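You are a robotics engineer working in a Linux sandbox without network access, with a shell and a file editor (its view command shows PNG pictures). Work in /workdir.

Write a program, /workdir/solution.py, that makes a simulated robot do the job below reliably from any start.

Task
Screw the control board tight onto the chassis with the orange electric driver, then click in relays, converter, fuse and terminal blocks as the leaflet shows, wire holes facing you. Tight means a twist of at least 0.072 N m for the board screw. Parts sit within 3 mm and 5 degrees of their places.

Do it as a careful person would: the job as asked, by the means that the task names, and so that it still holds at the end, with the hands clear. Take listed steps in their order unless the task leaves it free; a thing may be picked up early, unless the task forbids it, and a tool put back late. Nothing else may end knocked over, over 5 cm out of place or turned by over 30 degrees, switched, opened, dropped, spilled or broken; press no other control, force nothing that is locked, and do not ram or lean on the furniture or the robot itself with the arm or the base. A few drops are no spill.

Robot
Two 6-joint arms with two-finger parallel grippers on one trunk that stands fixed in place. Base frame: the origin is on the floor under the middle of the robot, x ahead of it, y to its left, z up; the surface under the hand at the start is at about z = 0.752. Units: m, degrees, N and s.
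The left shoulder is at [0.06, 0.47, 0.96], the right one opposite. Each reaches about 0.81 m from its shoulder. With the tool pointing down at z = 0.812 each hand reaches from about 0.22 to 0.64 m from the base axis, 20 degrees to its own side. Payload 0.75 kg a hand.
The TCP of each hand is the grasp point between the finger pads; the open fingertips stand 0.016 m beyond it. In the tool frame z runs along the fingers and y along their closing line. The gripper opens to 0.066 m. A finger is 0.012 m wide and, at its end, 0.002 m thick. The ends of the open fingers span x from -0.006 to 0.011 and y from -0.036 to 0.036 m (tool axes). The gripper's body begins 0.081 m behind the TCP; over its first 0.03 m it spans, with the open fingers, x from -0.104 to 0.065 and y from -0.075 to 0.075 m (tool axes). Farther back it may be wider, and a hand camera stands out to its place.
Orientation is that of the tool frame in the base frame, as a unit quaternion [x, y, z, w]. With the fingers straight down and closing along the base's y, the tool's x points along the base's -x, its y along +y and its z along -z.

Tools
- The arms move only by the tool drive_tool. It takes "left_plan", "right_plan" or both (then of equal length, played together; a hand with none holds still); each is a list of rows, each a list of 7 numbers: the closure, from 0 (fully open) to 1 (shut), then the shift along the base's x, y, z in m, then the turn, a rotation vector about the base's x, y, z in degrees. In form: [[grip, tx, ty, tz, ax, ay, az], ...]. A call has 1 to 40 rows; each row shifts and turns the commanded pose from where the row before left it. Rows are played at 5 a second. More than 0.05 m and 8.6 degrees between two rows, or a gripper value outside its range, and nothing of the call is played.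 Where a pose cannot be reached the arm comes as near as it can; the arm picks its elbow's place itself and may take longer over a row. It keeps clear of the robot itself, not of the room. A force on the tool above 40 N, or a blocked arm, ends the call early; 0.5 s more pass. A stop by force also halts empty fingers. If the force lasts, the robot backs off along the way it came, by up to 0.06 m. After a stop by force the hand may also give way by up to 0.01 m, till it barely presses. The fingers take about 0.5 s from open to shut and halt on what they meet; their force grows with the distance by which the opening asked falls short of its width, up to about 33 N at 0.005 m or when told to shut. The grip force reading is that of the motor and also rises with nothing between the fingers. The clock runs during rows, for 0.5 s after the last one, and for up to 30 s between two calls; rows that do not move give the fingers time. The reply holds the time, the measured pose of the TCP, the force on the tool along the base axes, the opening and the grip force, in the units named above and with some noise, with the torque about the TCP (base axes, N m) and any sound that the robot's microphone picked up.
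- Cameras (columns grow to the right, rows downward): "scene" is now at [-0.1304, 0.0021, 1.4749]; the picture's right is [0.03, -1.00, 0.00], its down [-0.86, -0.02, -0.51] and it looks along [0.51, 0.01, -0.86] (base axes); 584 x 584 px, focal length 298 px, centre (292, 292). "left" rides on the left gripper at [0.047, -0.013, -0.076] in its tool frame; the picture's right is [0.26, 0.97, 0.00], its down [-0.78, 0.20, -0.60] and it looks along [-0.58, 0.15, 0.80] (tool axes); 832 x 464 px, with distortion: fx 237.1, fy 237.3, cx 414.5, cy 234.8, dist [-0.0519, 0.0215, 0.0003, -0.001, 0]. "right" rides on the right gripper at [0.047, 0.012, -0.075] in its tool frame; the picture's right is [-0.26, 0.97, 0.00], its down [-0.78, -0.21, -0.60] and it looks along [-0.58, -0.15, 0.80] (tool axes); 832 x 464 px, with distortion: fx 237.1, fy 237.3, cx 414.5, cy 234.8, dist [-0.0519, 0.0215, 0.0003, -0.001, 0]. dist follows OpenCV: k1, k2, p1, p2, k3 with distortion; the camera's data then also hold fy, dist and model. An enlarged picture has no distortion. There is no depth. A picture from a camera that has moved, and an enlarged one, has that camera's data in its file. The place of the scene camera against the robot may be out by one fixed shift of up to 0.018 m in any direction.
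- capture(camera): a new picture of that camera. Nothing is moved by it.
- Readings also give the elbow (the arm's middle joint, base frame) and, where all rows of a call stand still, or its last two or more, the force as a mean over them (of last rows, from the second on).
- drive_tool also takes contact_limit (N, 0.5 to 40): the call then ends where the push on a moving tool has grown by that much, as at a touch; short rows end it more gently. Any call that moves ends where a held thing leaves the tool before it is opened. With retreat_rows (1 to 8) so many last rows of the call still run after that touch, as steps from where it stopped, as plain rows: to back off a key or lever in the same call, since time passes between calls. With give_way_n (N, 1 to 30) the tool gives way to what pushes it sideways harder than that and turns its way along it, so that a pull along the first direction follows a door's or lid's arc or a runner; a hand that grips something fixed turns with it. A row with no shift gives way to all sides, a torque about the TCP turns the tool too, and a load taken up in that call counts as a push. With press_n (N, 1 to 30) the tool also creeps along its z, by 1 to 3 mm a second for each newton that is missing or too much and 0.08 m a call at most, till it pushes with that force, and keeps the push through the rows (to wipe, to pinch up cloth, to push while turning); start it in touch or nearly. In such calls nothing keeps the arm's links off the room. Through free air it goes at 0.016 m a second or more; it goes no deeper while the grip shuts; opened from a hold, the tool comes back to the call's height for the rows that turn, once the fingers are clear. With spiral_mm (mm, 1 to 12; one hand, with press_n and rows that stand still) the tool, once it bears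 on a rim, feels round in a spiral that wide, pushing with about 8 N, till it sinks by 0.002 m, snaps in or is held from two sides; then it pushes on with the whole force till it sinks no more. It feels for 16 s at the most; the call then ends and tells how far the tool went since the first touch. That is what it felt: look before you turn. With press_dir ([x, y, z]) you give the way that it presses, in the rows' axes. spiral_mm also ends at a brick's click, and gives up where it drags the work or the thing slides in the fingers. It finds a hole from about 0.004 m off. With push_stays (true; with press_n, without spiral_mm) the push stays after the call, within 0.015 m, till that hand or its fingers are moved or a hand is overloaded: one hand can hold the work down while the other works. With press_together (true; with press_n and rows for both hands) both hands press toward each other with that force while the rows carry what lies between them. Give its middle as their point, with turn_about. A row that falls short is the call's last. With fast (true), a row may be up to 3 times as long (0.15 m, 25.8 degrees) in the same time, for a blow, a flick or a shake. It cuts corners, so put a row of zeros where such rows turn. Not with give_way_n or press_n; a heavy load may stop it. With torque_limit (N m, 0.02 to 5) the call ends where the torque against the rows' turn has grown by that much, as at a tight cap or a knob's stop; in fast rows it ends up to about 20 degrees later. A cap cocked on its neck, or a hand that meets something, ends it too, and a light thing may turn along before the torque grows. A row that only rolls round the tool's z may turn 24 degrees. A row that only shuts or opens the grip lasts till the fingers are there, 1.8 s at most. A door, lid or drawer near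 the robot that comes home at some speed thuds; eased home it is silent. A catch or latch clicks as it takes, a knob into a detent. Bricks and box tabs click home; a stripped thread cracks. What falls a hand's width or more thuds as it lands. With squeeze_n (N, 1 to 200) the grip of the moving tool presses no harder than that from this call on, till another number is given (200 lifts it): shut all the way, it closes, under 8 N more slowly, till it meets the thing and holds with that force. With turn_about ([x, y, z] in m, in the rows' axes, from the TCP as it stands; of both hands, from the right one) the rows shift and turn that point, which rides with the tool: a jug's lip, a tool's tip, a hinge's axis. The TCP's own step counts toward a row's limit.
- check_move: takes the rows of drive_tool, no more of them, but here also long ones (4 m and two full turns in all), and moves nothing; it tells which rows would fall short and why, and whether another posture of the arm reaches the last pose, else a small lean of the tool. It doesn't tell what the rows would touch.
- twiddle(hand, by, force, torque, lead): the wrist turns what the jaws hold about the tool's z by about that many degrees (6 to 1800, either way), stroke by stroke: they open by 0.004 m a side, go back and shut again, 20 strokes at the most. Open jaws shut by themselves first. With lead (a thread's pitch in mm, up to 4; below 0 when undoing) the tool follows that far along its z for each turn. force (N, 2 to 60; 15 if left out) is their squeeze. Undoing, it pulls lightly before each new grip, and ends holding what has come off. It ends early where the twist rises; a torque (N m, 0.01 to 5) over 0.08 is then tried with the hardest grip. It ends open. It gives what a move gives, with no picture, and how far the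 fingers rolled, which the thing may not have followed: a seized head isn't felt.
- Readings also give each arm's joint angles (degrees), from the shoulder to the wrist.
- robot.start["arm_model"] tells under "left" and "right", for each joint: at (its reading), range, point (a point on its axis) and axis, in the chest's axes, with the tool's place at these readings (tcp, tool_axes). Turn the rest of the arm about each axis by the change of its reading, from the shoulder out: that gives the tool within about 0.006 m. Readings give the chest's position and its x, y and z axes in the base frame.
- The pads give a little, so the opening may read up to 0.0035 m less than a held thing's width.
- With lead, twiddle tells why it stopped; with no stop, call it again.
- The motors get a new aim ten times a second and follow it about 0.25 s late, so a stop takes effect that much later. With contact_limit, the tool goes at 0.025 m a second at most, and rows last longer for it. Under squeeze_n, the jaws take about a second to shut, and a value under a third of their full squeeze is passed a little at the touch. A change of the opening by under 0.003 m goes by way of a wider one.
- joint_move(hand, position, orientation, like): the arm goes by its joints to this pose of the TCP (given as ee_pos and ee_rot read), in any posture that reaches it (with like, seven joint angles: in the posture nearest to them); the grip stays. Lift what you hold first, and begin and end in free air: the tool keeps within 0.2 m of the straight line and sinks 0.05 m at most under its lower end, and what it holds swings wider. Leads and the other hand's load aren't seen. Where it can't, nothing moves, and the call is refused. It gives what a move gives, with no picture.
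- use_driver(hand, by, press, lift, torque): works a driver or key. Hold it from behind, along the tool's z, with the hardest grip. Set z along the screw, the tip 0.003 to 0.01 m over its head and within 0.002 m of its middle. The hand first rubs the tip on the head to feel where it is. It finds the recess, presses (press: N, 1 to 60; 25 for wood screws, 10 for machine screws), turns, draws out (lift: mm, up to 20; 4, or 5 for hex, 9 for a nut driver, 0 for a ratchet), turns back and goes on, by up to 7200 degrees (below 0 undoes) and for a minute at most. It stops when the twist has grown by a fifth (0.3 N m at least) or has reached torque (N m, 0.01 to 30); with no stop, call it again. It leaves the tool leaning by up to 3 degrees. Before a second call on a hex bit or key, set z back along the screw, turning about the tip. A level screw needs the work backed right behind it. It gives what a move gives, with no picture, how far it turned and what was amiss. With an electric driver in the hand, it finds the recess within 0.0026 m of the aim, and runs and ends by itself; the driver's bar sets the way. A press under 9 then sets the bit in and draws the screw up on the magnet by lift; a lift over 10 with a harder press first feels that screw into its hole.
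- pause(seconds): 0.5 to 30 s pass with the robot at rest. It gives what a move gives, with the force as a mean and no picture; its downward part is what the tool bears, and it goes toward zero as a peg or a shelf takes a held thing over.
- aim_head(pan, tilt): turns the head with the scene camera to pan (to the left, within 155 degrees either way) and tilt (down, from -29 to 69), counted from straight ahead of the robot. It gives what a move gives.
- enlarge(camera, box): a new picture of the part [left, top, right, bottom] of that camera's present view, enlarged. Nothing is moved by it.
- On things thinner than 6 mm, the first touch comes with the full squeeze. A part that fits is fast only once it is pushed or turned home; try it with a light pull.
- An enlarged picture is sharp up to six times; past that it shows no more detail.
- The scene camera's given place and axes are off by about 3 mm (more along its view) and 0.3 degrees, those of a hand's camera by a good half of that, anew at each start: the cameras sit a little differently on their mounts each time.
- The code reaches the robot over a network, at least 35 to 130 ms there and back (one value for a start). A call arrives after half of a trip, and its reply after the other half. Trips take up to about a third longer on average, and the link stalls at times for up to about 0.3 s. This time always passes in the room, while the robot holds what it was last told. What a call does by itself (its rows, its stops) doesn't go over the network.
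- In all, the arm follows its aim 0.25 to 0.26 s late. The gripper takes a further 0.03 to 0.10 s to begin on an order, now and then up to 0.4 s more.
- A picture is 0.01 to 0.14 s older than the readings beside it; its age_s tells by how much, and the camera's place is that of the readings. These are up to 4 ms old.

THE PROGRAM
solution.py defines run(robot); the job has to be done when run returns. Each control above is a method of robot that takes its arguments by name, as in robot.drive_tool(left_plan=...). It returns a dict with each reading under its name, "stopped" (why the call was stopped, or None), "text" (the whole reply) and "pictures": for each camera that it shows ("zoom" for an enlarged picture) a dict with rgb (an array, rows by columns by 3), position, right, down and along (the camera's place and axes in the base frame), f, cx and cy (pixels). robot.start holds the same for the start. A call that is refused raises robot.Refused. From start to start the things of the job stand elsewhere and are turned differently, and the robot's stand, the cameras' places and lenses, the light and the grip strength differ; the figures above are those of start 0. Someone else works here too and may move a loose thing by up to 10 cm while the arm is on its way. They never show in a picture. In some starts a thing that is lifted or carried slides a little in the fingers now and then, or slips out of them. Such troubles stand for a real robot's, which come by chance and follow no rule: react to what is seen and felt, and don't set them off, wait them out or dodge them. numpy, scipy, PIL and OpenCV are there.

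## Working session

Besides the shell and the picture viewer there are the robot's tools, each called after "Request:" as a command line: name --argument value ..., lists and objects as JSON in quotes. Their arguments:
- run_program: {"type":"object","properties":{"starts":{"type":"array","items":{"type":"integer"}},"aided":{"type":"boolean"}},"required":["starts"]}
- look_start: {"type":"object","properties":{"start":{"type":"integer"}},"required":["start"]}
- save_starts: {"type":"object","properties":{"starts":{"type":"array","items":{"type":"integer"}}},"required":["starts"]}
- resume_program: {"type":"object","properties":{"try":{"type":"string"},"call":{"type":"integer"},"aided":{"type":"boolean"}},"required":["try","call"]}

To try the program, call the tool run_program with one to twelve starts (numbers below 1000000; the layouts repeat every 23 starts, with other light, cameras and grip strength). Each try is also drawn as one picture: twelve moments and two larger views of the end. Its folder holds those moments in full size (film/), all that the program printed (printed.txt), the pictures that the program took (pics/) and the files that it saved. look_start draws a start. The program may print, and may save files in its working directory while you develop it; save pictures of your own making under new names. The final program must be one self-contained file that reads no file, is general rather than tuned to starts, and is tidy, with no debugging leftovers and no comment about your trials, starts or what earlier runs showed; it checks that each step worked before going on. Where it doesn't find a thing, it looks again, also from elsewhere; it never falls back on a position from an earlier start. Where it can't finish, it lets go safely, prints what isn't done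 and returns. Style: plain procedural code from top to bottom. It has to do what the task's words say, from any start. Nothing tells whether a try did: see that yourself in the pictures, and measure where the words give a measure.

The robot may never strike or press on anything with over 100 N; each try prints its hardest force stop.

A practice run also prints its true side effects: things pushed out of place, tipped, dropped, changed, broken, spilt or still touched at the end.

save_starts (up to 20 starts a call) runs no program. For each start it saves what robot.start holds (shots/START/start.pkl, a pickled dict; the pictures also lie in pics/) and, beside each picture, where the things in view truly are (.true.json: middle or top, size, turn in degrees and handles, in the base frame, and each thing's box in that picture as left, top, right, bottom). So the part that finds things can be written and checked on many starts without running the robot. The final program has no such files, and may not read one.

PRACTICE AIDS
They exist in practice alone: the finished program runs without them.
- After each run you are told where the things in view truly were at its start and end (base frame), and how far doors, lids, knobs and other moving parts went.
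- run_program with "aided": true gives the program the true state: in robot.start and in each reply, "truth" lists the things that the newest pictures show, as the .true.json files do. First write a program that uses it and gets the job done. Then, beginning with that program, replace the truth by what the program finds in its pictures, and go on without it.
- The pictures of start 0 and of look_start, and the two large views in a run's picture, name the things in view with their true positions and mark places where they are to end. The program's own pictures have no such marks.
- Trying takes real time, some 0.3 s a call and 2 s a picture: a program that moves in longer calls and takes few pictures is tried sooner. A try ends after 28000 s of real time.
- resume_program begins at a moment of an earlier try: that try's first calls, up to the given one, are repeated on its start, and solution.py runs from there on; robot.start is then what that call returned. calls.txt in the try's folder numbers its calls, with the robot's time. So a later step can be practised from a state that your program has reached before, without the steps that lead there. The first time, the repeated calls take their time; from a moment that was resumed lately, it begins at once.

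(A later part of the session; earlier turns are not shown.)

```bash
cd /workdir; sed -n 160,186p src/e_look.py; cat src/g_find.py
```

```text
def sight(job, arm):
    """Learn where the hand truly is from the known things in its camera; tells whether that worked."""
    picture = hand_picture(job, arm)
    hand, doubt, world = hand_frame(arm), hand_doubt(arm), landmarks(job)

    def refined(start):
        return fit([picture], world, start["frame"], spread(10, 3), (4, 3), (), hand[:3, 3])

    found = refined(fit([picture], world, np.eye(4), 2 * doubt, (12, 8, 6, 5), (), hand[:3, 3]))
    if found["share"] < 0.65 or doubt[3:].max() > np.radians(0.5):
        doubt = np.maximum(doubt, spread(4, 0.8))
        other = refined(search([picture], landmarks(job, True), np.eye(4), doubt, (), hand[:3, 3], 5))
        note("sight again", found["hits"], other["hits"])  # DEV
        found = other if other["hits"] > found["hits"] else found
    good = found["hits"] > 40 and found["share"] > 0.5
    good = good and learn_error(arm, inverse(found["frame"]) @ hand, found["covariance"])
    note("sight", arm["name"], found["hits"], found["share"], good, twist_between(hand, inverse(found["frame"]) @ hand) / spread(1, 1), twist_between(hand, hand_frame(arm))[:3] * 1000)  # DEV
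    sketch(job, picture, world, found["frame"])  # DEV
    return good


def pinned(job, pictures, point):
    """The pictures with their frames corrected by the known things that they show round a point, without those in
    which that fails. The chassis has some play in its fixture, so over the seated board only that counts."""
    board, good = things_of(job, "board")[0], []
    over_board = board["seat"] and norm(point[:2] - board["frame"][:2, 3]) < 0.15


# ------------------------------------------------------------------ finding things

def new_thing(kind, frame=None, model=None):
    return {"kind": kind, "frame": frame, "model": model or MODELS[kind], "seat": None, "home": None, "tight": False,
            "marks": np.zeros(2), "tried": []}


def things_of(job, kind):
    return [thing for thing in job["things"] if thing["kind"] == kind]


def middle_of(thing):
    return carry(thing["frame"], thing["model"]["middle"])


def bench_tiles(view):
    """Rows of boxes that cover the bench in the scene camera's view."""
    whole = len(view["free"])
    pixels = np.clip(project(view, [[0.2, 0.72, MAT], [0.2, -0.72, MAT], [0.95, 0, MAT + 0.28]]), 0, whole)
    side = round(whole * view["f"] / 1400)
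    counts = np.minimum(np.ceil(np.ptp(pixels, axis=0) / side), whole // side).astype(int)
    left, top = np.clip((pixels.min(0) + pixels.max(0) - counts * side) // 2, 0, whole - counts * side).astype(int)
    return [[[x, y, x + side, y + side] for x in range(left, left + counts[0] * side, side)]
            for y in range(top, top + counts[1] * side, side)]


def bench_picture(job):
    """The whole bench, put together from enlarged pictures that are evened out by a wide one."""
    wide = job["robot"].capture(camera="scene")["pictures"]["scene"]["rgb"]
    shots = [[job["robot"].enlarge(camera="scene", box=box)["pictures"]["zoom"] for box in row] for row in job["tiles"]]
    rgb = np.vstack([np.hstack([shot["rgb"] * np.float32(wide[y0:y1, x0:x1].mean((0, 1)) / shot["rgb"].mean((0, 1)))
                                for shot, (x0, y0, x1, y1) in zip(*row)]) for row in zip(shots, job["tiles"])])
    if job["gains"] is None:
        job["gains"] = mat_gains(rgb)
    return as_picture(dict(shots[0][0], rgb=rgb), job["scene"]["frame"], job["gains"])


def cut_out(picture, points, most):
    """The part of a picture round the points, reduced to so many pixels a side at most."""
    whole = np.array(picture["free"].shape[::-1])
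    pixels = project(picture, points)
    low = np.clip(pixels.min(0) - 16, 0, whole - 32).astype(int)
    high = np.clip(pixels.max(0) + 16, low + 32, whole).astype(int)
    step = int((high - low).max() // most) + 1
    size = np.maximum((high - low) // step, 1)
    part = slice(low[1], low[1] + size[1] * step), slice(low[0], low[0] + size[0] * step)
    return {"frame": picture["frame"], "f": picture["f"] / step, "centre": (picture["centre"] + 0.5 - low) / step - 0.5,
            **{key: cv2.resize(picture[key][part], size, interpolation=cv2.INTER_AREA) for key in ("rgb", "free")}}


def looks(tones, colour):
    """Where no other colour fits much better than this one."""
    best = np.min([colour_distance(tones, other) for other in COLOURS if other != "metal"], 0)
    return colour_distance(tones, colour) < np.minimum(1.3 * best + 0.05, 0.6)


def bench_grid(step, height):
    x, y = np.meshgrid(np.arange(0.2, 1.0, step), np.arange(-0.74, 0.74, step), indexing="ij")
    return np.stack([x, y, np.full_like(x, height)], -1)


def on_map(cells, points):
    """What a map of the bench, in cells of 4 mm, holds at these points."""
    return sample(cells, (np.asarray(points)[..., 1::-1] - [-0.74, 0.2]) / (4 * MM))


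def unexplained(job, picture, but):
    """Where the picture shows none of the known things, but for trays and for changes on the chassis."""
    mask = picture["free"].copy()
    for thing in standing(job):
        if thing["kind"] in ("chassis", "board", "board rest", "screw plate"):
            paint(mask, picture, np.vstack([corners(box) for box in solids_of([thing])]), 0)
    if "changed" in picture:
        mask |= picture["changed"] & picture["free"]
    for thing in standing(job, but):
        if thing["kind"] in ("driver", "holder", "leaflet", "screw", *PARTS):
            for box in solids_of([thing]):
                paint(mask, picture, around(corners(box), 2.5 * MM), 0)
    return mask


def patches(rgb, colour, size):
    """Where a picture has this colour. Bare metal of this size (pixels) is told by being brighter than what is round
    it or, seen from close by, paler."""
    if colour != "metal":
        return looks(tone(rgb), colour)
    backdrop = cv2.medianBlur(np.clip(rgb, 0, 255).astype(np.uint8), min(int(size * 0.7), 60) * 2 + 3)
    tint, tint_round = (norm(tone(each)[..., 1:]) for each in (rgb, backdrop))
    paler = (tint < 0.7 * tint_round - 0.04) & (size > 36)
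    return ((rgb[..., 0] > 1.15 * backdrop[..., 0] + 9) | paler) & (tint < 0.28)


def likely_spots(job, picture, model, but=()):
    """Places on the bench where the picture has a patch of the model's colour and size, the clearest first."""
    cells = 12
    grid = bench_grid(model["size"] / cells, MAT + model["rests"][0][1] * MM)
    pixels = project(picture, grid)
    patch = patches(sample(picture["rgb"], pixels), model["colour"], cells)
    patch = np.float32(patch & (sample(unexplained(job, picture, but), pixels) > 250))
    patch *= on_map(job["bench"], on_level(picture, pixels, MAT))
    near, far = (cv2.GaussianBlur(patch, (0, 0), cells * k, borderType=cv2.BORDER_CONSTANT) for k in (0.36, 1))
    response = near - far * model["small"]
    peaks = (response == cv2.dilate(response, np.ones((7, 7)))) & (response > 0.025)
    peaks &= grid[..., 0] < (0.85 if model["small"] else 1)
    return grid[peaks][np.argsort(-response[peaks])]


def resting_place(job, picture, spot, height):
    """Where the ray to the spot first comes to this height over the mat or something flat on it."""
    pixel, best = project(picture, spot), None
    for centre, half in solids_of(standing(job)):
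        point = on_level(picture, pixel, centre[2, 3] + half[2] + height)
        flat = centre[2, 2] > 0.99 and half[:2].min() > 0.019
        if flat and np.all(np.abs(carry(inverse(centre), point))[:2] < half[:2] - 5 * MM):
            best = point if best is None or point[2] > best[2] else best
    return spot if best is None else best


def filling(picture, model, frame, blockers):
    """How much more of a small thing's outline is filled with its colour than of a band round it."""
    pixel_size = carry(inverse(picture["frame"]), frame[:3, 3])[2] / picture["f"]
    if "patches" not in picture:
        picture["patches"] = patches(picture["rgb"], model["colour"], model["size"] / pixel_size)
    inside, band = np.zeros((2, *picture["free"].shape), np.uint8)
    for box in placed(model["solids"], frame):
        paint(inside, picture, corners(box), 1)
        paint(band, picture, corners((box[0], box[1] + 5 * MM)), 1)
    for box in placed(model["solids"], frame):
        paint(band, picture, corners((box[0], box[1] + 1.5 * MM)), 0)
    shares = []
    for mask in (inside, band):
        rows, columns = np.nonzero(mask & picture["free"])
        some = np.c_[columns, rows][::len(rows) // 300 + 1]
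        eye = picture["frame"][:3, 3]
        some = some[~hidden(eye, eye + rays(picture, some) * (norm(frame[:3, 3] - eye) - model["size"]), blockers)]
        shares.append(picture["patches"][some[:, 1], some[:, 0]].sum() / max(len(some), 1))
    return shares[0] - 2 * shares[1]


def rough_frames(job, picture, model, spot, blockers):
    """The few ways of lying near the spot that suit the picture best."""
    size = model["size"]
    blur = max(1.2, round(size / 14 * picture["f"] / carry(inverse(picture["frame"]), spot)[2], 1))
    steps = sorted(range(-6, 7), key=abs)
    offsets = np.array([pose((x * size / 14, y * size / 14, 0)) for x in steps for y in steps])
    starts = []
    for rotation, height, period in model["rests"]:
        level = on_level(picture, project(picture, spot), MAT + height * MM)
        middle = resting_place(job, picture, spot, height * MM) if model["small"] else level
        ranked = []
        for yaw in range(0, period, 12):
            frames = offsets @ upright(middle, wrap(yaw, period)) @ pose(rotation=rotation) @ pose(-model["middle"])
            scores = rank_frames(picture, model, frames, blur, blockers)
            ranked.append((scores.max(), frames[scores.argmax()]))
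        starts += sorted(ranked, key=lambda entry: -entry[0])[:period // 90 + 2]
    least = max(0.1, 0.6 * max(score for score, _ in starts))
    return [fit([picture], model, frame, spread((size * 100, size * 100, 0.05), (0.3, 0.3, 10)),
                (round(2 * blur) + 1, 4, 3), blockers, carry(frame, model["middle"]))["frame"]
            for score, frame in starts if score > least]


def close_views(pictures, model, spot):
    return [cut_out(picture, around(spot, model["radius"] + model["size"] / 2), 260 if model["small"] else 900)
            for picture in pictures]


def judge(views, model, frame, blockers):
    """Fit the model to the first view. Its merit tells how well all the views bear it out: about 1 or more if the
    thing is there."""
    small, raised_up = model["small"], model["colour"] in ("steel", "board", "orange") and not model["small"]
    sigma = spread(5, (1.5, 1.5, 8)) if raised_up else spread((2, 2, 0.05), (0.2, 0.2, 8))
    fits = []
    for view in views:
        start = fits[0]["frame"] if fits else frame
        found = fit([view], model, start, sigma, (6, 4, 3) if small and not fits else (10, 7, 5, 4, 3), blockers,
                    carry(start, model["middle"]))
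        extra = filling(view, model, found["frame"], blockers) if small else 0.35
        extra += {"metal": 0.15, "tray": 0.12}.get(model["colour"], 0) + 0.12 * (small and lean_of(start) < 45)
        fits.append(dict(found, merit=found["hits"] / (found["shown"] + 6) + extra))
    weights = [min(each["shown"], 20) + 1 for each in fits]
    return dict(fits[0], merit=np.average([each["merit"] for each in fits], weights=weights))


def match_near(job, pictures, model, spot, blockers):
    """The best fit of the model near the spot in the first picture, however it lies; the others are witnesses."""
    rough = cut_out(pictures[0], around(spot, model["radius"] + model["size"] / 2), 110 if model["small"] else 260)
    views = close_views(pictures, model, spot)
    fits = [judge(views, model, frame, blockers) for frame in rough_frames(job, rough, model, spot, blockers)]
    return max(fits, key=lambda found: found["merit"], default={"merit": 0})


def read_marks(job, picture, thing):
    """Tell a part's top by its print or screws, and a terminal block's front by its wire holes; turn its frame to
    suit. thing["marks"] sums up how clearly the front and the top have been seen."""
    (centre, half), = solids_of([thing])
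    eye, blockers = picture["frame"][:3, 3], blockers_for(job, [thing])
    grid = np.stack(np.meshgrid(*[np.linspace(-0.7, 0.7, 15)] * 2), -1).reshape(-1, 2)
    for i, (axis, marked) in enumerate(((0, -1), (2, 1))):
        side = np.sign((eye - centre[:3, 3]) @ centre[:3, axis])
        points = carry(centre, np.insert(grid, axis, side, 1) * half)
        facing = unit(eye - points.mean(0)) @ centre[:3, axis] * side
        pixels = project(picture, points)
        shown = (sample(picture["free"], pixels) > 250) & ~hidden(eye, points, blockers)
        if facing > 0.25 and shown.mean() > 0.7:
            shades = tone(sample(picture["rgb"], pixels[shown]))[:, 0]
            plane = np.c_[grid[shown], np.ones(shown.sum())]
            busy = np.ptp(np.percentile(shades - plane @ np.linalg.lstsq(plane, shades, rcond=None)[0], [4, 96]))
            note("marks", thing["kind"], axis, side, facing, busy)  # DEV
            thing["marks"][i] += side * marked * np.clip((busy - 0.3) / 0.15, -1, 1) * min(2 * facing, 1)
    for mark, axis in zip(thing["marks"], (Z, X)):
        if mark < 0:
            thing["frame"] = nudged(thing["frame"], np.r_[0 * Z, thing["frame"][:3, :3] @ axis * np.pi], centre[:3, 3])
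    thing["marks"] = np.abs(thing["marks"])


def find_kind(job, picture, kind, most):
    """The frames of up to so many things of this kind that the picture shows and that aren't known yet."""
    model, blockers, fits, chosen = MODELS[kind], blockers_for(job), [], []
    misses = [point for other, point in job["misses"] if other == kind]
    known = [point for point in misses if (norm(misses - point) < 0.012).sum() > 1]
    known += [middle_of(thing) for thing in standing(job) if thing["model"].get("colour") == model["colour"]]
    for spot in likely_spots(job, picture, model)[:18 if model["small"] else 5]:
        fits.append(match_near(job, [picture], model, spot, blockers))
        note("  try", kind, spot, fits[-1].get("hits"), fits[-1].get("share"), fits[-1]["merit"])  # DEV
        chosen, taken = [], list(known)
        for found in sorted((found for found in fits if found["merit"] > 0.85), key=lambda found: -found["merit"]):
            middle = carry(found["frame"], model["middle"])
            alone = all(norm(middle - point) > 0.55 * model["size"] for point in taken)
            if len(chosen) < most and alone and on_map(job["bench"], middle):
                chosen.append(found)
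                taken.append(middle)
        if len(chosen) == most and chosen[-1]["merit"] > 1.2:
            break
    for found in chosen:  # DEV
        note("found", kind, carry(found["frame"], model["middle"]) * 1000, yaw_of(found["frame"]), lean_of(found["frame"]), found["hits"], found["share"], found["merit"])  # DEV
    return [found["frame"] for found in chosen]


def find_missing(job, picture, kinds=MODELS):
    """Look in the picture for each thing whose place isn't known."""
    for kind in kinds:
        missing = [thing for thing in things_of(job, kind) if thing["frame"] is None]
        for thing, frame in zip(missing, find_kind(job, picture, kind, len(missing)) if missing else ()):
            thing["frame"], thing["marks"] = frame, np.zeros(2)
            holder, rest = things_of(job, "holder")[0], things_of(job, "board rest")[0]
            if kind in PARTS:
                read_marks(job, picture, thing)
            elif kind == "chassis":
                level_scene(job, picture, thing)
            elif kind == "board" and thing["home"] is None and rest["frame"] is None:
                rest["frame"] = upright([*frame[:2, 3], MAT], yaw_of(frame))
            elif kind == "driver" and holder["frame"] is not None and (inverse(holder["frame"]) @ frame)[1, 3] < 0:
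                holder["frame"] = holder["frame"] @ upright(0 * Z, 180 * (thing["home"] is None))


def level_scene(job, picture, chassis):
    """The chassis lies level on the mat: that tells how the scene camera truly sits."""
    level = upright([*chassis["frame"][:2, 3], MAT + 12 * MM], wrap(yaw_of(chassis["frame"]), 180))
    seen = chassis["frame"] @ upright(0 * Z, 180 * round((yaw_of(level) - yaw_of(chassis["frame"])) / 180))
    picture["frame"] = job["scene"]["frame"] = level @ inverse(seen) @ picture["frame"]
    chassis["frame"] = level


def map_mat(job, picture):
    """Note where the mat is bare and how far it reaches, in cells of 4 mm."""
    tones = tone(sample(picture["rgb"], project(picture, bench_grid(4 * MM, MAT))))
    job["bare"] = np.uint8(colour_distance(tones, "mat") < 0.17)
    labels = cv2.connectedComponents(cv2.morphologyEx(job["bare"], cv2.MORPH_OPEN, np.ones((11, 11))))[1]
    areas = np.bincount(labels[labels > 0], minlength=1)
    mat = np.uint8(areas[labels] >= 0.15 * areas.max())
    job["bench"] = cv2.fillConvexPoly(np.zeros_like(mat), cv2.convexHull(cv2.findNonZero(mat)), 1)


def take_stock(job, picture):
    """Check in a picture of the whole bench that the loose things are still in their places, and find the rest."""
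    map_mat(job, picture)
    doubtful = []
    for thing in standing(job):
        if thing["kind"] not in ("bench", "chassis") and not thing["seat"]:
            model = thing["model"]
            found = judge(close_views([picture], model, middle_of(thing)), model, thing["frame"], blockers_for(job, [thing]))
            note("stock", thing["kind"], found["hits"], found["shown"], found["merit"])  # DEV
            if found["merit"] < 0.85 and found["shown"] > (12 if model["small"] else 60):
                doubtful.append((thing, thing["frame"]))
    for thing, _ in doubtful:
        thing["frame"] = None
    find_missing(job, picture)
    for thing, frame in doubtful:
        if thing["frame"] is None and thing["kind"] not in HANDLED:
            thing["frame"] = frame


def survey(job):
    for arm in job["arms"]:
        if not arm["load"]:
            park(job, arm)
    picture = bench_picture(job)
    for arm in job["arms"]:
        mask_arm(picture, arm)
    take_stock(job, picture)
    sketch_all(job, picture)  # DEV


def loose_things(job, kind):
    return [thing for thing in standing(job) if thing["kind"] == kind and not thing["seat"]]


def hunt(job, kind):
    """Look for a loose thing of this kind: from the head, then all over the bench with the hands' cameras."""
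    survey(job)
    for arm in job["arms"][::-1 if kind in ("screw", "driver") or "terminal" in kind else 1]:
        for x, y in ((0.4, 0.08), (0.58, 0.08), (0.76, 0.1), (0.76, 0.35), (0.55, 0.33), (0.34, 0.3), (0.38, 0.56),
                     (0.65, 0.58)):
            point = np.array([x, y * arm["side"], MAT])
            q = None if loose_things(job, kind) else viewpoint(job, arm, point, 0.3, (65, 50, 40))
            if q is not None:
                travel(job, arm, q)
                find_missing(job, hand_picture(job, arm, around(point, 0.16)), [kind])
    if not loose_things(job, kind):
        job["misses"] = []
        raise Trouble("no " + kind + " is to be seen")
```

```bash
cd /workdir; cat src/h_plan.py; cat src/z_run.py
```

```text
# ------------------------------------------------------------------ choosing grips

PAD = mm(3.4, 0, 11)        # where the pads bear on a thing, in the tool frame
OUT_OF_REACH = 100.0


def grip_frame(point, spin, pitch):
    return pose(point, turn(Z, spin) @ turn(Y, 180 - pitch)) @ pose(-PAD)


def lowest_point(model, frame):
    return min(corners(box)[:, 2].min() for box in placed(model["solids"], frame))


def from_above(hand):
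    """Whether the fingers point down well enough, and close about level."""
    return hand[2, 2] < -0.48 and abs(hand[2, 1]) < 0.2


def ground_under(job, thing):
    """The height of what a thing lies on."""
    point = middle_of(thing)
    return max([MAT] + [centre[2, 3] + half[2] for centre, half in solids_of(standing(job, [thing]))
                        if centre[2, 3] + half[2] < point[2] + 3 * MM
                        and np.all(np.abs(carry(inverse(centre), point))[:2] < half[:2])])


def grips_for(kind, frame, ground=MAT):
    """The ways to hold a thing that lies at frame: the tool frame in the thing's frame, and the width held."""
    spins, pitches = range(0, 360, 90), np.arange(-180, 180, 7.5)
    if kind == "driver":
        grips = [(grip_frame(mm(0, 0, height), spin, pitch), 0.042)
                 for height in (135, 165, 195) for spin in spins for pitch in (45, 55, 65, 75, 85, 95)]
        return [grip for grip in grips if lean_of(frame) < 20 or from_above(frame @ grip[0])]
    if kind == "board":
        point, widths, pitches = mm(-2, 0, 19), (34.4, 27), np.arange(-57, 58, 3)
    elif kind == "screw":
        point, widths, spins = mm(0, 0, 17.3), (9, 9), range(0, 360, 30)
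    else:
        _, size, socket = PARTS[kind]
        point, widths = mm(0, 0, max(socket + 6.5, size[2] - 12)), (size[1], size[0])
    tips, grips = finger_outline(0, [0]).reshape(-1, 3), []
    for spin in spins:
        for pitch in pitches:
            grip = grip_frame(point if abs(pitch) < 70 or kind == "screw" else MODELS[kind]["middle"], spin, pitch)
            if from_above(frame @ grip):
                rise = max(ground + 1.2 * MM - carry(frame @ grip, tips)[:, 2].min(), 0)
                grips.append((shifted(grip, frame[2, :3] * rise), widths[spin % 180 == 90] * MM))
    return grips


def skew_grips(thing):
    """Grips near the top of a small thing from any side, for one that is hard to reach: the fingers turn it as they
    close, or hold it askew."""
    frame, screw = thing["frame"], thing["kind"] == "screw"
    points = corners(solids_of([thing])[0])
    top = carry(frame, mm(0, 0, 20.6)) if screw else np.r_[points.mean(0)[:2], points[:, 2].max() - 4 * MM]
    level = frame[:2, np.abs(frame[2, :3]).argmin()]
    grips = []
    for spin in np.arange(0, 360, 10) + np.degrees(np.arctan2(level[1], level[0])):
        width = 9 * MM if screw else np.ptp(points @ turn(Z, spin)[:, 1])
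        grips += [(inverse(frame) @ grip_frame(top, spin, pitch), width) for pitch in (0, 15, *range(27, 61, 3))]
    return [] if screw and lean_of(frame) > 25 else grips


def skew_of(kind, grip):
    """By how many degrees a grip misses being square to a part's faces."""
    return np.degrees(np.arccos(min(np.abs(grip[:3, 1]).max(), 1))) if kind in PARTS else 0


def opening_for(width, wide=True):
    """How far the fingers open to take a thing of that width, or to leave it in a narrow place."""
    return min(width + (0.024 if width > 0.041 else 0.012 if wide else 0.005), 0.066)


def backed_off(kind, hand, share=1.0):
    """Where the hand waits before it grips, and after it has let go."""
    return shifted(hand, share * (-0.07 * hand[:3, 2] if kind == "driver" else 0.055 * unit(Z - hand[:3, 2])))


def strain(q):
    """How poorly an arm works in a posture: stretched out, folded up, the wrist straight or wound up."""
    beyond = np.maximum([(q[1] - 64) / 4, (60 - q[2]) / 22, (q[2] - 140) / 15, (30 - abs(q[4])) / 10], 0)
    return beyond @ beyond + (q[3] / 110) ** 4 + (q[5] / 160) ** 4


def crowding(hand):
    """How much a hand at this frame crowds the robot's own body, which the arm won't do."""
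    axis = hand[:3, 3] - np.outer(np.linspace(0, HAND, 9), hand[:3, 2])
    return max((0.06 - norm(np.maximum(axis[:, ::2] - [DECK_FRONT, DECK_TOP], 0)).min()) / 0.006, 0) ** 2


def room_for(job, thing, extra=()):
    """What effort() needs to know, and its memory."""
    return {"kind": thing["kind"], "obstacles": packed(solids_of(standing(job, [thing])) + list(extra)), "known": {}}


def effort(room, arm, hand, opening):
    """How hard it is for the arm to work with its hand at this frame."""
    key = arm["name"], opening, (hand.round(4) + 0.0).tobytes()
    if key not in room["known"]:
        room["known"][key] = OUT_OF_REACH
        postures = [joints_for(arm, hand, spare=1)]
        for frame in (backed_off(room["kind"], hand), shifted(hand, Z * (0.08 if room["kind"] == "driver" else 0.04))):
            postures.append(None if postures[-1] is None else joints_for(arm, frame, postures[0], 0.3))
        if postures[-1] is not None and np.ptp(postures, axis=0).max() < 50:
            shape = hand_shape(arm, opening)
            free = min(clearance(arm, q, shape, room["obstacles"]) - spare for q, spare in zip(postures, mm(0, 6)))
            if free > 0.5 * MM:
                narrow = max(1.5 - free / (4 * MM), 0) ** 2 + crowding(hand)
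                room["known"][key] = strain(postures[0]) + narrow + 1 + hand[2, 2]
    return room["known"][key]


def best_seat(room, arm, grip, width, seats):
    """The effort of the easiest of these frames for a thing held by this grip, and that frame."""
    efforts = [effort(room, arm, seat @ grip, opening_for(width, False)) for seat in seats]
    return min(efforts), seats[np.argmin(efforts)]


def ways_to_take(job, thing, extra=()):
    """Each arm and grip that can take the thing as it lies, the easiest first."""
    kind, frame, small, ways = thing["kind"], thing["frame"], thing["model"]["small"], []
    room = room_for(job, thing, [*extra, *([] if small else solids_of([thing]))])
    square = grips_for(kind, frame, ground_under(job, thing))
    for grips, drawback in ((square, 0), (skew_grips(thing) if small else [], 2)):
        for grip, width in [] if any(way["cost"] < 3 for way in ways) else grips:
            for arm in job["arms"]:
                cost = effort(room, arm, frame @ grip, opening_for(width))
                if cost < OUT_OF_REACH:
                    failures = sum(norm(twist_between(frame @ grip, tried)[3:]) < 0.45 for tried in thing["tried"])
                    ways.append({"cost": cost + drawback + skew_of(kind, grip) / 15 + failures, "thing": thing,
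                                 "arm": arm, "grip": grip, "width": width, "stop": None})
    return sorted(ways, key=lambda way: way["cost"])


def cheapest(ways, onward, limit=OUT_OF_REACH):
    """The way for which its own cost and onward(way) are least together, or None; ways are sorted by cost."""
    best = None
    for way in ways:
        if way["cost"] >= limit:
            break
        cost = way["cost"] + onward(way)
        if cost < limit:
            best, limit = dict(way, cost=cost), cost
    return best


def free_spots(job):
    """A few bare places on the mat that both hands reach as well as may be."""
    grid = bench_grid(4 * MM, MAT)
    free = cv2.distanceTransform(job["bare"] * job["bench"], cv2.DIST_L2, 5) * 4 * MM
    for thing in standing(job):
        if thing["kind"] in HANDLED and thing["model"]["small"]:
            free = np.minimum(free, norm((grid - middle_of(thing))[..., :2]) - thing["model"]["radius"])
    far = np.max([norm((grid - arm["shoulder"])[..., :2]) for arm in job["arms"]], 0)
    far += 3 * np.maximum(DECK_FRONT + 0.14 - grid[..., 0], 0)
    drawback, spots = np.where(free > 0.03, far - 3 * np.minimum(free, 0.05), np.inf), []
    while len(spots) < 7 and drawback.min() < np.inf:
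        spots.append(grid.reshape(-1, 3)[drawback.argmin()])
        drawback[norm(grid - spots[-1]) < 0.07] = np.inf
    return spots


def stops_for(job, thing):
    """Frames on the bare mat at which a small thing can be put down for a while: one list for each side that it can
    lie on, upright first."""
    if thing["kind"] == "screw":
        sides = [np.eye(3)] + [thing["frame"][:3, :3]] * int(lean_of(thing["frame"]) > 45)
    else:
        sides = [np.eye(3), *(turn(axis, 90) for axis in (X, -X, Y, -Y)), turn(X, 180)]
    stops, spots = [], free_spots(job)
    for side in sides:
        lying = pose(rotation=side) @ pose(-thing["model"]["middle"])
        lying = shifted(lying, -Z * lowest_point(thing["model"], lying))
        stops.append([upright(spot, yaw) @ lying for spot in spots for yaw in range(0, 360, 30)])
    return stops


def plan_with_stop(job, room, ways, seats):
    """The best way to put a thing down so that a new grip, or the other hand, takes it nearer to its seat."""
    thing, best = ways[0]["thing"], None
    for stops in filter(None, stops_for(job, thing)):
        finishes = [{"cost": best_seat(room, arm, grip, width, seats)[0], "arm": arm, "grip": grip, "width": width}
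                    for grip, width in grips_for(thing["kind"], stops[0]) for arm in job["arms"]]
        finishes.sort(key=lambda way: way["cost"])
        able = [way for way in ways if from_above(stops[0] @ way["grip"])]
        for stop in stops if able else ():
            def there(way):
                return effort(room, way["arm"], stop @ way["grip"], opening_for(way["width"]))

            finish = cheapest(finishes, there, best["cost"] if best else 20)
            onward = finish["cost"] if finish else 26 + lean_of(stop) / 15 - 2 * norm(twist_between(thing["frame"], stop))
            way = cheapest(able, there, (best["cost"] if best else OUT_OF_REACH) - onward)
            best = dict(way, cost=way["cost"] + onward, stop=stop) if way else best
        if best and best["cost"] < 20:
            break
    return best


def plan_fetch(job, choices, seats):
    """The best of the ways, which come as one list for each thing, to get a thing to one of the seats; it may have
    to be put down on the way. A skew grip is planned no further than the taking."""
    plans, choices = [], sorted(filter(None, choices), key=lambda ways: ways[0]["cost"])
    for ways in choices:
        room = room_for(job, ways[0]["thing"])
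        square = [way for way in ways if skew_of(room["kind"], way["grip"]) < 6]
        plans.append(cheapest(square, lambda way: best_seat(room, way["arm"], way["grip"], way["width"], seats)[0]))
        plans += [dict(way, cost=way["cost"] + 6) for way in ways[:1]
                  if skew_of(room["kind"], way["grip"]) >= 6 and not way["arm"]["load"]]
    if choices and not any(plan and plan["cost"] < 7 for plan in plans):
        ways = [way for way in choices[0] if skew_of(room["kind"], way["grip"]) < 6 or way["arm"]["load"]]
        plans.append(plan_with_stop(job, room_for(job, choices[0][0]["thing"]), ways, seats) if ways else None)
    best = min(filter(None, plans), key=lambda plan: plan["cost"] + 3 * (plan["stop"] is not None), default=None)
    if best is None:
        raise Trouble("no hand can bring it to its place")
    note("plan", best["thing"]["kind"], middle_of(best["thing"]), best["arm"]["name"], "cost", best["cost"], "pitch", 180 - lean_of(best["thing"]["frame"] @ best["grip"]), "width", best["width"], "skew", skew_of(best["thing"]["kind"], best["grip"]), "stop", None if best["stop"] is None else (best["stop"][:3, 3], lean_of(best["stop"])))  # DEV
    return best


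# ------------------------------------------------------------------ the job

def new_job(robot):
    start = robot.start
    job = {"robot": robot, "arms": [new_arm("left", 1, start), new_arm("right", -1, start)], "gains": None,
           "heard": "", "misses": []}
    take_readings(job, start)
    for arm in job["arms"]:
        shot = start["pictures"][arm["name"]]
        arm["view"] = as_picture(shot, given_frame(shot))
        arm["mount"] = arm["given mount"] = inverse(chain(arm, arm["q"])[0]) @ given_frame(shot)
        arm["aim"] = arm["q"] - lag(arm, arm["q"], 0)
        arm["park"] = joints_for(arm, pointing(arm, arm["shoulder"] + [0.2, 0.14 * arm["side"], 0.13], 10))
    lowest = min(hand_frame(arm)[2, 3] for arm in job["arms"])
    unseen = {"solids": [solid(0 * Z, (3, 3, min(lowest - 0.05, 0.98)))]}
    counts = {"screw": 4, "blue relay": 2, "yellow relay": 2}
    job["things"] = [new_thing("bench", np.eye(4), unseen)]
    job["things"] += [new_thing(kind) for kind in MODELS for _ in range(counts.get(kind, 1))]
    return job


def look_round(job):
    """Move the arms out of the way and find the things on the bench."""
    for arm in job["arms"]:
        park(job, arm)
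    for pan, tilt in ((0, 50), (8, 44), (-8, 56)):
        job["robot"].aim_head(pan=pan, tilt=tilt)
        shot = job["robot"].capture(camera="scene")["pictures"]["scene"]
        job["scene"] = as_picture(shot, given_frame(shot))
        job["tiles"] = bench_tiles(job["scene"])
        bench = {"solids": [solid(0 * Z, (3, 3, MAT)), solid(0 * Z, (2 * DECK_FRONT, 1.3, DECK_TOP))]}
        job["things"] = [new_thing("bench", np.eye(4), bench)] + [new_thing(old["kind"]) for old in job["things"][1:]]
        survey(job)
        if all(loose_things(job, kind) for kind in ("chassis", "holder")):
            return
    raise Trouble("the chassis or the driver's holder isn't to be seen")


def calibrate(job, arm):
    """Learn how the hand truly lies against its readings, by looking at the chassis from several sides."""
    point = things_of(job, "chassis")[0]["frame"][:3, 3] + Y * 0.03 * arm["side"]
    park(job, other_arm(job, arm))
    mounted, sightings = False, 0
    for slope, spin, reach in ((60, 0, 0.26), (45, 45, 0.22), (45, -45, 0.22), (75, 0, 0.2), (40, 0, 0.3),
                               (50, 25, 0.26), (50, -25, 0.26), (35, 10, 0.2)):
        q = viewpoint(job, arm, point, reach, (slope, slope - 15), (spin,)) if sightings < 4 else None
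        if q is not None:
            travel(job, arm, q)
            fingers = carry(hand_frame(arm), around(Z * 0.005, 0.05))
            mounted = mounted or learn_mount(arm, [hand_picture(job, arm), hand_picture(job, arm, fingers)])
            sightings += mounted and sight(job, arm)
    if sightings < 2:
        raise Trouble("the " + arm["name"] + " hand's camera doesn't make out the chassis")


def put_away(job, arm):
    """Put what the hand holds in a safe place."""
    thing = arm["load"]
    if thing["kind"] == "driver":
        return_driver(job)
    elif thing["kind"] == "board":
        put_down(job, arm, [thing["home"]])
    else:
        measure_load(job, arm)
        room = room_for(job, thing)
        sides = [stops for stops in stops_for(job, thing) if stops and seat_for_load(room, arm, stops)[0] < OUT_OF_REACH]
        put_down(job, arm, (sides + [[thing["home"]]])[0])


def lift_clear(job, arm):
    """Raise a hand that is close to the things on the bench."""
    for _ in range(3):
        goal = shifted(hand_frame(arm), Z * 0.028)
        if clearance(arm, arm["q"], present_shape(arm), obstacles_for(job)) < 0.012 and line_joints(arm, arm["q"], goal):
            glide(job, arm, goal, learn=False)


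def tidy_up(job):
    """After a step has gone wrong: empty the hands and look at the bench anew."""
    for arm in job["arms"]:
        lift_clear(job, arm)
    for arm in job["arms"]:
        if arm["load"]:
            put_away(job, arm)
    if "tiles" in job:
        survey(job)


def attempt(job, name, step, *details):
    """Do a step, and again from a fresh look if it goes wrong; tells whether it is done."""
    for tries in range(6):
        try:
            if tries:
                tidy_up(job)
            step(job, *details)
            return True
        except (Trouble, job["robot"].Refused) as trouble:
            print("While trying to", name + ":", trouble)
            save(job, "trouble")  # DEV
    return False


def set_down_here(job, arm):
    """Lower the load till it touches whatever is under it, and let go."""
    height = lowest_point(arm["load"]["model"], load_frame(arm)) - MAT
    glide(job, arm, shifted(hand_frame(arm), -Z * height), 0.02, learn=False, contact_limit=8)
    let_go(job, arm)


def stand_down(job):
    """Leave both hands empty and clear of the work."""
    for unload in (put_away, put_away, set_down_here):
        for arm in sorted(job["arms"], key=lambda arm: not arm["load"]):
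            try:
                lift_clear(job, arm)
                if arm["load"]:
                    unload(job, arm)
                park(job, arm)
            except (Trouble, job["robot"].Refused) as trouble:
                print("While clearing the", arm["name"], "hand:", trouble)


def steps_of(job):
    steps = [("find the things", look_round)]
    steps += [("calibrate the " + arm["name"] + " hand", calibrate, arm) for arm in job["arms"][::-1]]
    steps += [("fetch out what is hard to reach", fetch_out), ("seat the board", seat_board)]
    steps += [(f"set a screw at {hole}", set_screw, hole) for hole in SCREW_HOLES]
    steps += [(f"tighten the screw at {hole}", tighten, hole) for hole in SCREW_HOLES[::-1]]
    steps += [("put the driver back", return_driver)]
    return steps + [(f"click in the {kind} at {x, y}", click_in, kind, x, y) for kind, x, y in SOCKETS]


def run(robot):
    job = new_job(robot)
    steps = steps_of(job)
    while steps and attempt(job, *steps[0]):
        steps.pop(0)
    stand_down(job)
    print("Not done: " + "; ".join(step[0] for step in steps) if steps else "The control unit is put together.")
```

```bash
cd /workdir; cat src/i_hand.py
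```

```text
# ------------------------------------------------------------------ taking and putting

def look_closely(job, arm, thing):
    """Find a thing anew from the hand's camera; returns the picture."""
    model, spot, blockers = thing["model"], middle_of(thing), blockers_for(job, [thing])
    room = around(spot, model["radius"] + 0.015)
    pictures = [hand_picture(job, arm, room), scene_picture(job, room)]
    start = search(pictures[:1], model, thing["frame"], spread((3, 3, 1), (0.5, 0.5, 3)), blockers, spot)
    best = judge(close_views(pictures, model, spot), model, start["frame"], blockers)
    note("close", thing["kind"], best["hits"], best["shown"], best["merit"], twist_between(thing["frame"], best["frame"], spot) / spread(1, 1))  # DEV
    if model["small"] and best["merit"] < 1.3:
        spots = [other for other in likely_spots(job, pictures[0], model, [thing]) if norm(other - spot) < 0.035]
        for other in [spot] + spots[:2]:
            found = match_near(job, pictures, model, other, blockers)
            note("  other", found["merit"], found["merit"] and twist_between(thing["frame"], found["frame"], spot) / spread(1, 1))  # DEV
            if found["merit"] > best["merit"] + 0.12:
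                best, thing["marks"] = found, np.zeros(2)
    for picture in pictures: sketch(job, picture, model, best["frame"], blockers)  # DEV
    if best["merit"] < 0.8:
        job["misses"].append((thing["kind"], spot))
        thing["frame"] = None
        raise Trouble("the " + thing["kind"] + " isn't where it was seen")
    thing["frame"] = best["frame"]
    for picture in pictures if thing["kind"] in PARTS else ():
        read_marks(job, picture, thing)
    return pictures[0]


def find_front(job, thing):
    """Look at a terminal block's long sides till it is clear which one has the wire holes."""
    middle, blockers = middle_of(thing), blockers_for(job, [thing])
    for arm in sorted(job["arms"], key=lambda arm: norm(arm["shoulder"] - middle)):
        for front in (thing["frame"][:3, 0], -thing["frame"][:3, 0]):
            def suits(q):
                eye = (hand_frame(arm, q) @ arm["mount"])[:3, 3]
                return unit(eye - middle) @ front > 0.45 and sees(arm, q, around(middle + front * 0.007, 0.006), blockers)

            q = viewpoint(job, arm, middle, 0.18, (40, 52, 30), sorted(range(-135, 136, 15), key=abs), suits)
            if q is not None and thing["marks"][0] < 0.6:
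                travel(job, arm, q)
                look_closely(job, arm, thing)
    if thing["marks"][0] < 0.3:
        raise Trouble("the wire holes of the " + thing["kind"] + " aren't to be seen")


def close_on(job, arm, thing, grip, width):
    """Shut the fingers on the thing and check that they hold it."""
    set_opening(job, arm, 0)
    hold = inverse(hand_frame(arm)) @ thing["frame"]
    note("opening", arm["opening"] * 1000, width * 1000, twist_between(inverse(grip), hold, PAD) / spread(1, 1))  # DEV
    least = 0.008 if skew_of(thing["kind"], grip) > 6 else width - 0.006
    if not least < arm["opening"] < width + 0.002:
        set_opening(job, arm, opening_for(max(width, arm["opening"])))
        glide(job, arm, backed_off(thing["kind"], hand_frame(arm)), learn=False)
        raise Trouble("the fingers didn't close on the " + thing["kind"] + " as they should")
    arm["hold"] = nudged(inverse(grip), twist_between(inverse(grip), hold, PAD) * [1, 0, 1, 0, 1, 0], PAD)
    arm["load"], arm["width"] = thing, min(width, arm["opening"] + 0.002)


def take(job, plan):
    """Go to the thing, look at it, grip and lift it. Returns False, with an empty hand, if it lies otherwise than
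    the plan has it."""
    thing, arm, grip, kind = plan["thing"], plan["arm"], plan["grip"], plan["thing"]["kind"]
    planned = thing["frame"] @ grip
    near = joints_for(arm, planned)
    travel(job, arm, joints_for(arm, backed_off(kind, planned), near), opening_for(plan["width"]))
    make_room(job, arm, near)
    sight(job, arm)
    picture = look_closely(job, arm, thing)
    change = twist_between(planned, thing["frame"] @ grip)
    if norm(change[:3]) > 0.012 or norm(change[3:]) > np.radians(12):
        return False
    thing["tried"].append(planned)
    glide(job, arm, backed_off(kind, thing["frame"] @ grip, 0.4))
    model, point, blockers = thing["model"], carry(thing["frame"] @ grip, PAD), blockers_for(job, [thing])
    pictures = [picture, hand_picture(job, arm, around(middle_of(thing), model["radius"] + 0.005))]
    found = fit(pictures, model, thing["frame"], spread(2, (1, 1, 2)), (10, 7, 5, 3), blockers, point)
    last = fit(pictures[1:], model, found["frame"], spread(0.3, 0.3), (4, 3), blockers, point)
    note("near", found["hits"], found["share"], last["share"], twist_between(thing["frame"], found["frame"], point) / spread(1, 1))  # DEV
    sketch(job, pictures[1], model, last["frame"], blockers)  # DEV
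    if last["share"] < 0.2 and last["shown"] > 15:
        return False
    thing["frame"] = last["frame"]
    if thing["home"] is None:
        thing["home"] = thing["frame"]
    if point[2] - lowest_point(model, thing["frame"]) < 0.009:
        settle(job, arm, shifted(thing["frame"] @ grip, Z * 0.004), 1.3 * MM)
        push(job, arm, thing["frame"] @ grip, 0.3)
    else:
        settle(job, arm, thing["frame"] @ grip, 1.3 * MM)
    close_on(job, arm, thing, grip, plan["width"])
    glide(job, arm, shifted(thing["frame"] @ grip, Z * (0.08 if kind == "driver" else 0.035)), learn=False)
    if skew_of(kind, grip) >= 6:
        measure_load(job, arm)
    return True


def make_room(job, arm, q):
    """Send the other arm away if it is close to this posture."""
    other = other_arm(job, arm)
    if not other["load"] and clearance(arm, q, present_shape(arm), packed(arm_solids(other))) < 0.02:
        park(job, other)


def load_frame(arm):
    return hand_frame(arm) @ arm["hold"]


def hand_for(arm, frame, above=0.0):
    """The hand's frame that has its load at this frame, or so much above it."""
    return shifted(frame, Z * above) @ inverse(arm["hold"])


def load_views(job, arm, cameras, point, reach):
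    """Pictures of this part of the load from the head and from these arms' cameras, all in the hand's frame."""
    point = carry(load_frame(arm), point)
    room = around(point, reach)
    pictures = [scene_picture(job, room)]
    pictures += [hand_picture(job, each, room, 700 if each is arm else 1100) for each in cameras if each]
    to_hand = inverse(hand_frame(arm))
    views = [dict(picture, frame=to_hand @ picture["frame"]) for picture in pinned(job, pictures, point)]
    return views, placed(blockers_for(job, [arm["load"]]), to_hand)


def measure_load(job, arm, watcher=None):
    """See how the load truly sits in the hand; returns its frame."""
    thing, model, hold = arm["load"], arm["load"]["model"], arm["hold"]
    views, blockers = load_views(job, arm, (watcher, arm), model["middle"], model["radius"] + 0.008)
    if thing["kind"] in PARTS:
        views = close_views(views, model, carry(hold, model["middle"]))
    swing = min(0.02 / model["radius"], 1) ** 0.5
    found = search(views, model, hold, spread((1.2, 0.8, 1.2), np.array([2, 3, 2]) * swing), blockers, PAD)
    if found["share"] < 0.7:
        others = [search(views, model, hold, spread((4, 0.8, 4), (1, 14 * swing, 1)), blockers, PAD, 6)]
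        others += [search(views, model, hold @ upright(0 * Z, yaw), spread(2, 4), blockers, PAD)
                   for yaw in (-50, -32, -15, 15, 32, 50) if thing["kind"] in PARTS]
        other = max(others, key=lambda each: each["hits"])
        found = other if other["hits"] > 1.2 * found["hits"] + 3 else found
    note("load", found["hits"], found["share"], twist_between(arm["hold"], found["frame"], PAD) / spread(1, 1), "tip", (found["frame"] - arm["hold"])[:3, 3] * 1000)  # DEV
    for view in views: sketch(job, view, model, found["frame"], blockers)  # DEV
    if found["hits"] > 10 and found["share"] > 0.3:
        arm["hold"] = found["frame"]
    return load_frame(arm)


def measure_tip(job, arm, watcher):
    """Make sure of where the driver's tip is, from close by."""
    model, hold = arm["load"]["model"], arm["hold"]
    views, blockers = load_views(job, arm, [watcher], Z * 0.015, 0.03)
    found = fit(views, model, hold, spread(1, 0.2), (12, 8, 6, 4, 3), blockers)
    note("tip", found["hits"], found["share"], (found["frame"] - arm["hold"])[:3, 3] * 1000)  # DEV
    for view in views: sketch(job, view, model, found["frame"], blockers)  # DEV
    if found["share"] > 0.5:
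        arm["hold"] = found["frame"]


def watch(job, arm, hand, point):
    """Bring the other hand's camera to bear on the point at which this one will work; returns that arm or None."""
    other, kind = other_arm(job, arm), arm["load"]["kind"]
    postures = [joints_for(arm, frame, arm["q"]) for frame in (hand, backed_off(kind, hand))]
    busy = [box for q in postures if q is not None for box in arm_solids(arm, q)]
    blockers = blockers_for(job, [arm["load"]]) + placed(gripper_solids(arm), hand)
    shape, points = hand_shape(other, 0.066), around(point + Z * 0.008, 0.006)

    def suits(q):
        return clearance(other, q, shape, packed(busy)) > 0.025 and sees(other, q, points, blockers)

    eye = (hand_frame(other) @ other["mount"])[:3, 3]
    if norm(eye - point) > 0.27 or unit(eye - point)[2] > 0.7 or other["opening"] < 0.06 or not suits(other["q"]):
        q = viewpoint(job, other, point, 0.2, (30, 40, 22, 52), suits=suits)
        if q is None:
            park(job, other)
            return None
        travel(job, other, q)
        sight(job, other)
    return other


def seat_for_load(room, arm, seats):
    """The effort of the easiest of these frames for the load as it sits in the hand, and that frame."""
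    for spare in mm(4, 9):
        cost, seat = best_seat(room, arm, inverse(arm["hold"]), arm["width"], [shifted(s, Z * spare) for s in seats])
        if cost < OUT_OF_REACH:
            break
    return cost, shifted(seat, -Z * spare)


def bring_over(job, arm, seats, depth=0.0, watched=True):
    """Carry the load to just over the easiest of the seats, which lie so deep under their mouth, and measure it there.
    Returns that seat and the arm that looks on."""
    thing = arm["load"]
    room, grip = room_for(job, thing), inverse(arm["hold"])
    cost, seat = seat_for_load(room, arm, seats)
    if cost >= OUT_OF_REACH:
        postures = [(joints_for(arm, seat @ grip), seat) for seat in seats]
        _, seat = min([(q, seat) for q, seat in postures if q is not None
                       and clearance(arm, q, hand_shape(arm, arm["opening"]), room["obstacles"]) > -3 * MM],
                      key=lambda entry: strain(entry[0]), default=(None, None))
    q = None if seat is None else joints_for(arm, hand_for(arm, seat, depth + 0.022), joints_for(arm, seat @ grip))
    if q is None:
        raise Trouble("the " + thing["kind"] + " doesn't sit well in the hand")
    travel(job, arm, q)
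    watcher = watch(job, arm, seat @ grip, seat[:3, 3] + Z * depth) if watched else None
    if not thing["model"]["small"]:
        sight(job, arm)
        measure_load(job, arm, watcher)
    glide(job, arm, hand_for(arm, seat, depth + 0.008))
    sight(job, arm)
    before = load_frame(arm)
    if norm(twist_between(before, measure_load(job, arm, watcher)) / spread(3, 5)) > 1:
        glide(job, arm, hand_for(arm, seat, depth + 0.008))
        measure_load(job, arm, watcher)
    return seat, watcher


def feel_in(job, arm, watcher, mouth, slack):
    """Dab the load at a hole, each time where that most likely is, till it sinks in."""
    steps = np.arange(-3, 3.01, 0.2) * MM
    offsets = np.array([(x, y, 0) for x in steps for y in steps])
    apart = norm(offsets[:, None] - offsets)
    chance = (1 + (norm(offsets) / MM) ** 2) ** -2.0
    for dab in range(18):
        target = shifted(mouth, offsets[(np.exp(-apart ** 2 / (slack ** 2 + 0.5 * MM ** 2)) @ chance).argmax()])
        if dab % 3 == 2:
            glide(job, arm, hand_for(arm, target, 0.007))
            measure_load(job, arm, watcher)
        settle(job, arm, hand_for(arm, target, 0.003), 1.5 * MM)
        push(job, arm, hand_for(arm, target, -1.5 * MM), 1.2)
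        tip = (load_frame(arm) - mouth)[:3, 3]
        note("dab", dab, (target - mouth)[:2, 3] * 1000, tip * 1000)  # DEV
        if tip[2] < -1.0 * MM:
            push(job, arm, hand_for(arm, shifted(mouth, tip * [0.5, 0.5, 0]), -4 * MM), 1.5)
            note("deeper", (load_frame(arm) - mouth)[:3, 3] * 1000)  # DEV
            if (load_frame(arm) - mouth)[2, 3] < -2.3 * MM:
                return
        chance *= 1 - 0.8 * np.exp(-(norm((offsets - tip)[:, :2]) / slack) ** 2)
    raise Trouble("the " + arm["load"]["kind"] + " doesn't go in")


def stir_in(job, arm, watcher, mouth):
    """Bear down on a socket with the part and stir, till it sinks in."""
    for x, y in ((0, 0), (0, 0), (1.5, 0), (-1.5, 0), (0, 1.5), (0, -1.5)):
        target = shifted(mouth, mm(x, y, 0))
        settle(job, arm, hand_for(arm, target, 0.004), 1.5 * MM)
        push(job, arm, hand_for(arm, target, -2.5 * MM), 6, 2, 3.5 * MM)
        note("stir", x, y, (load_frame(arm) - mouth)[:3, 3] * 1000)  # DEV
        if (load_frame(arm) - mouth)[2, 3] < -1.8 * MM or has_clicked(job):
            return
        glide(job, arm, hand_for(arm, mouth, 0.008), learn=False)
        measure_load(job, arm, watcher)
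    raise Trouble("the " + arm["load"]["kind"] + " doesn't go in")


def has_clicked(job):
    """Whether a part has been heard to snap in, and not to pop out again."""
    return job["heard"].rfind("snap") > job["heard"].rfind("pop")


def let_go(job, arm, wide=True):
    """Open the fingers and draw the hand back; returns what it held."""
    thing, hand = arm["load"], hand_frame(arm)
    thing["frame"], arm["load"] = load_frame(arm), None
    set_opening(job, arm, opening_for(arm["width"], wide))
    ways_out = [backed_off(thing["kind"], hand), shifted(hand, -0.05 * hand[:3, 2]), backed_off(thing["kind"], hand, 0.5)]
    reachable = [frame for frame in ways_out if line_joints(arm, arm["q"], frame)]
    glide(job, arm, (reachable + ways_out)[0], 0.07, learn=False)
    return thing


def put_down(job, arm, frames):
    seat, _ = bring_over(job, arm, frames, watched=False)
    make_room(job, arm, arm["q"])
    push(job, arm, hand_for(arm, seat, -MM), 0.8, 2)
    if (load_frame(arm) - seat)[2, 3] > 6 * MM:
        job["bare"][norm(bench_grid(4 * MM, seat[2, 3]) - seat[:3, 3]) < 0.03] = 0
        raise Trouble("the " + arm["load"]["kind"] + " doesn't come down to the bench there")
    let_go(job, arm)["tried"] = []


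def way_in_hand(arm):
    return {"cost": 0, "thing": arm["load"], "arm": arm, "grip": inverse(arm["hold"]), "width": arm["width"], "stop": None}


def fetch(job, kind, seats):
    """Get a loose thing of this kind into a hand that can bring it to one of the seats; returns that arm."""
    for _ in range(7):
        if not loose_things(job, kind):
            hunt(job, kind)
        things = loose_things(job, kind)
        if "terminal" in kind and things[0]["marks"][0] < 0.6:
            find_front(job, things[0])
        plan = plan_fetch(job, [ways_to_take(job, thing) for thing in things], seats)
        if take(job, plan):
            if skew_of(kind, plan["grip"]) >= 6:
                plan = plan_fetch(job, [[way_in_hand(plan["arm"])]], seats)
            if plan["stop"] is None:
                return plan["arm"]
            put_down(job, plan["arm"], [plan["stop"]])
    raise Trouble("the " + kind + " doesn't come into a hand the right way")
```

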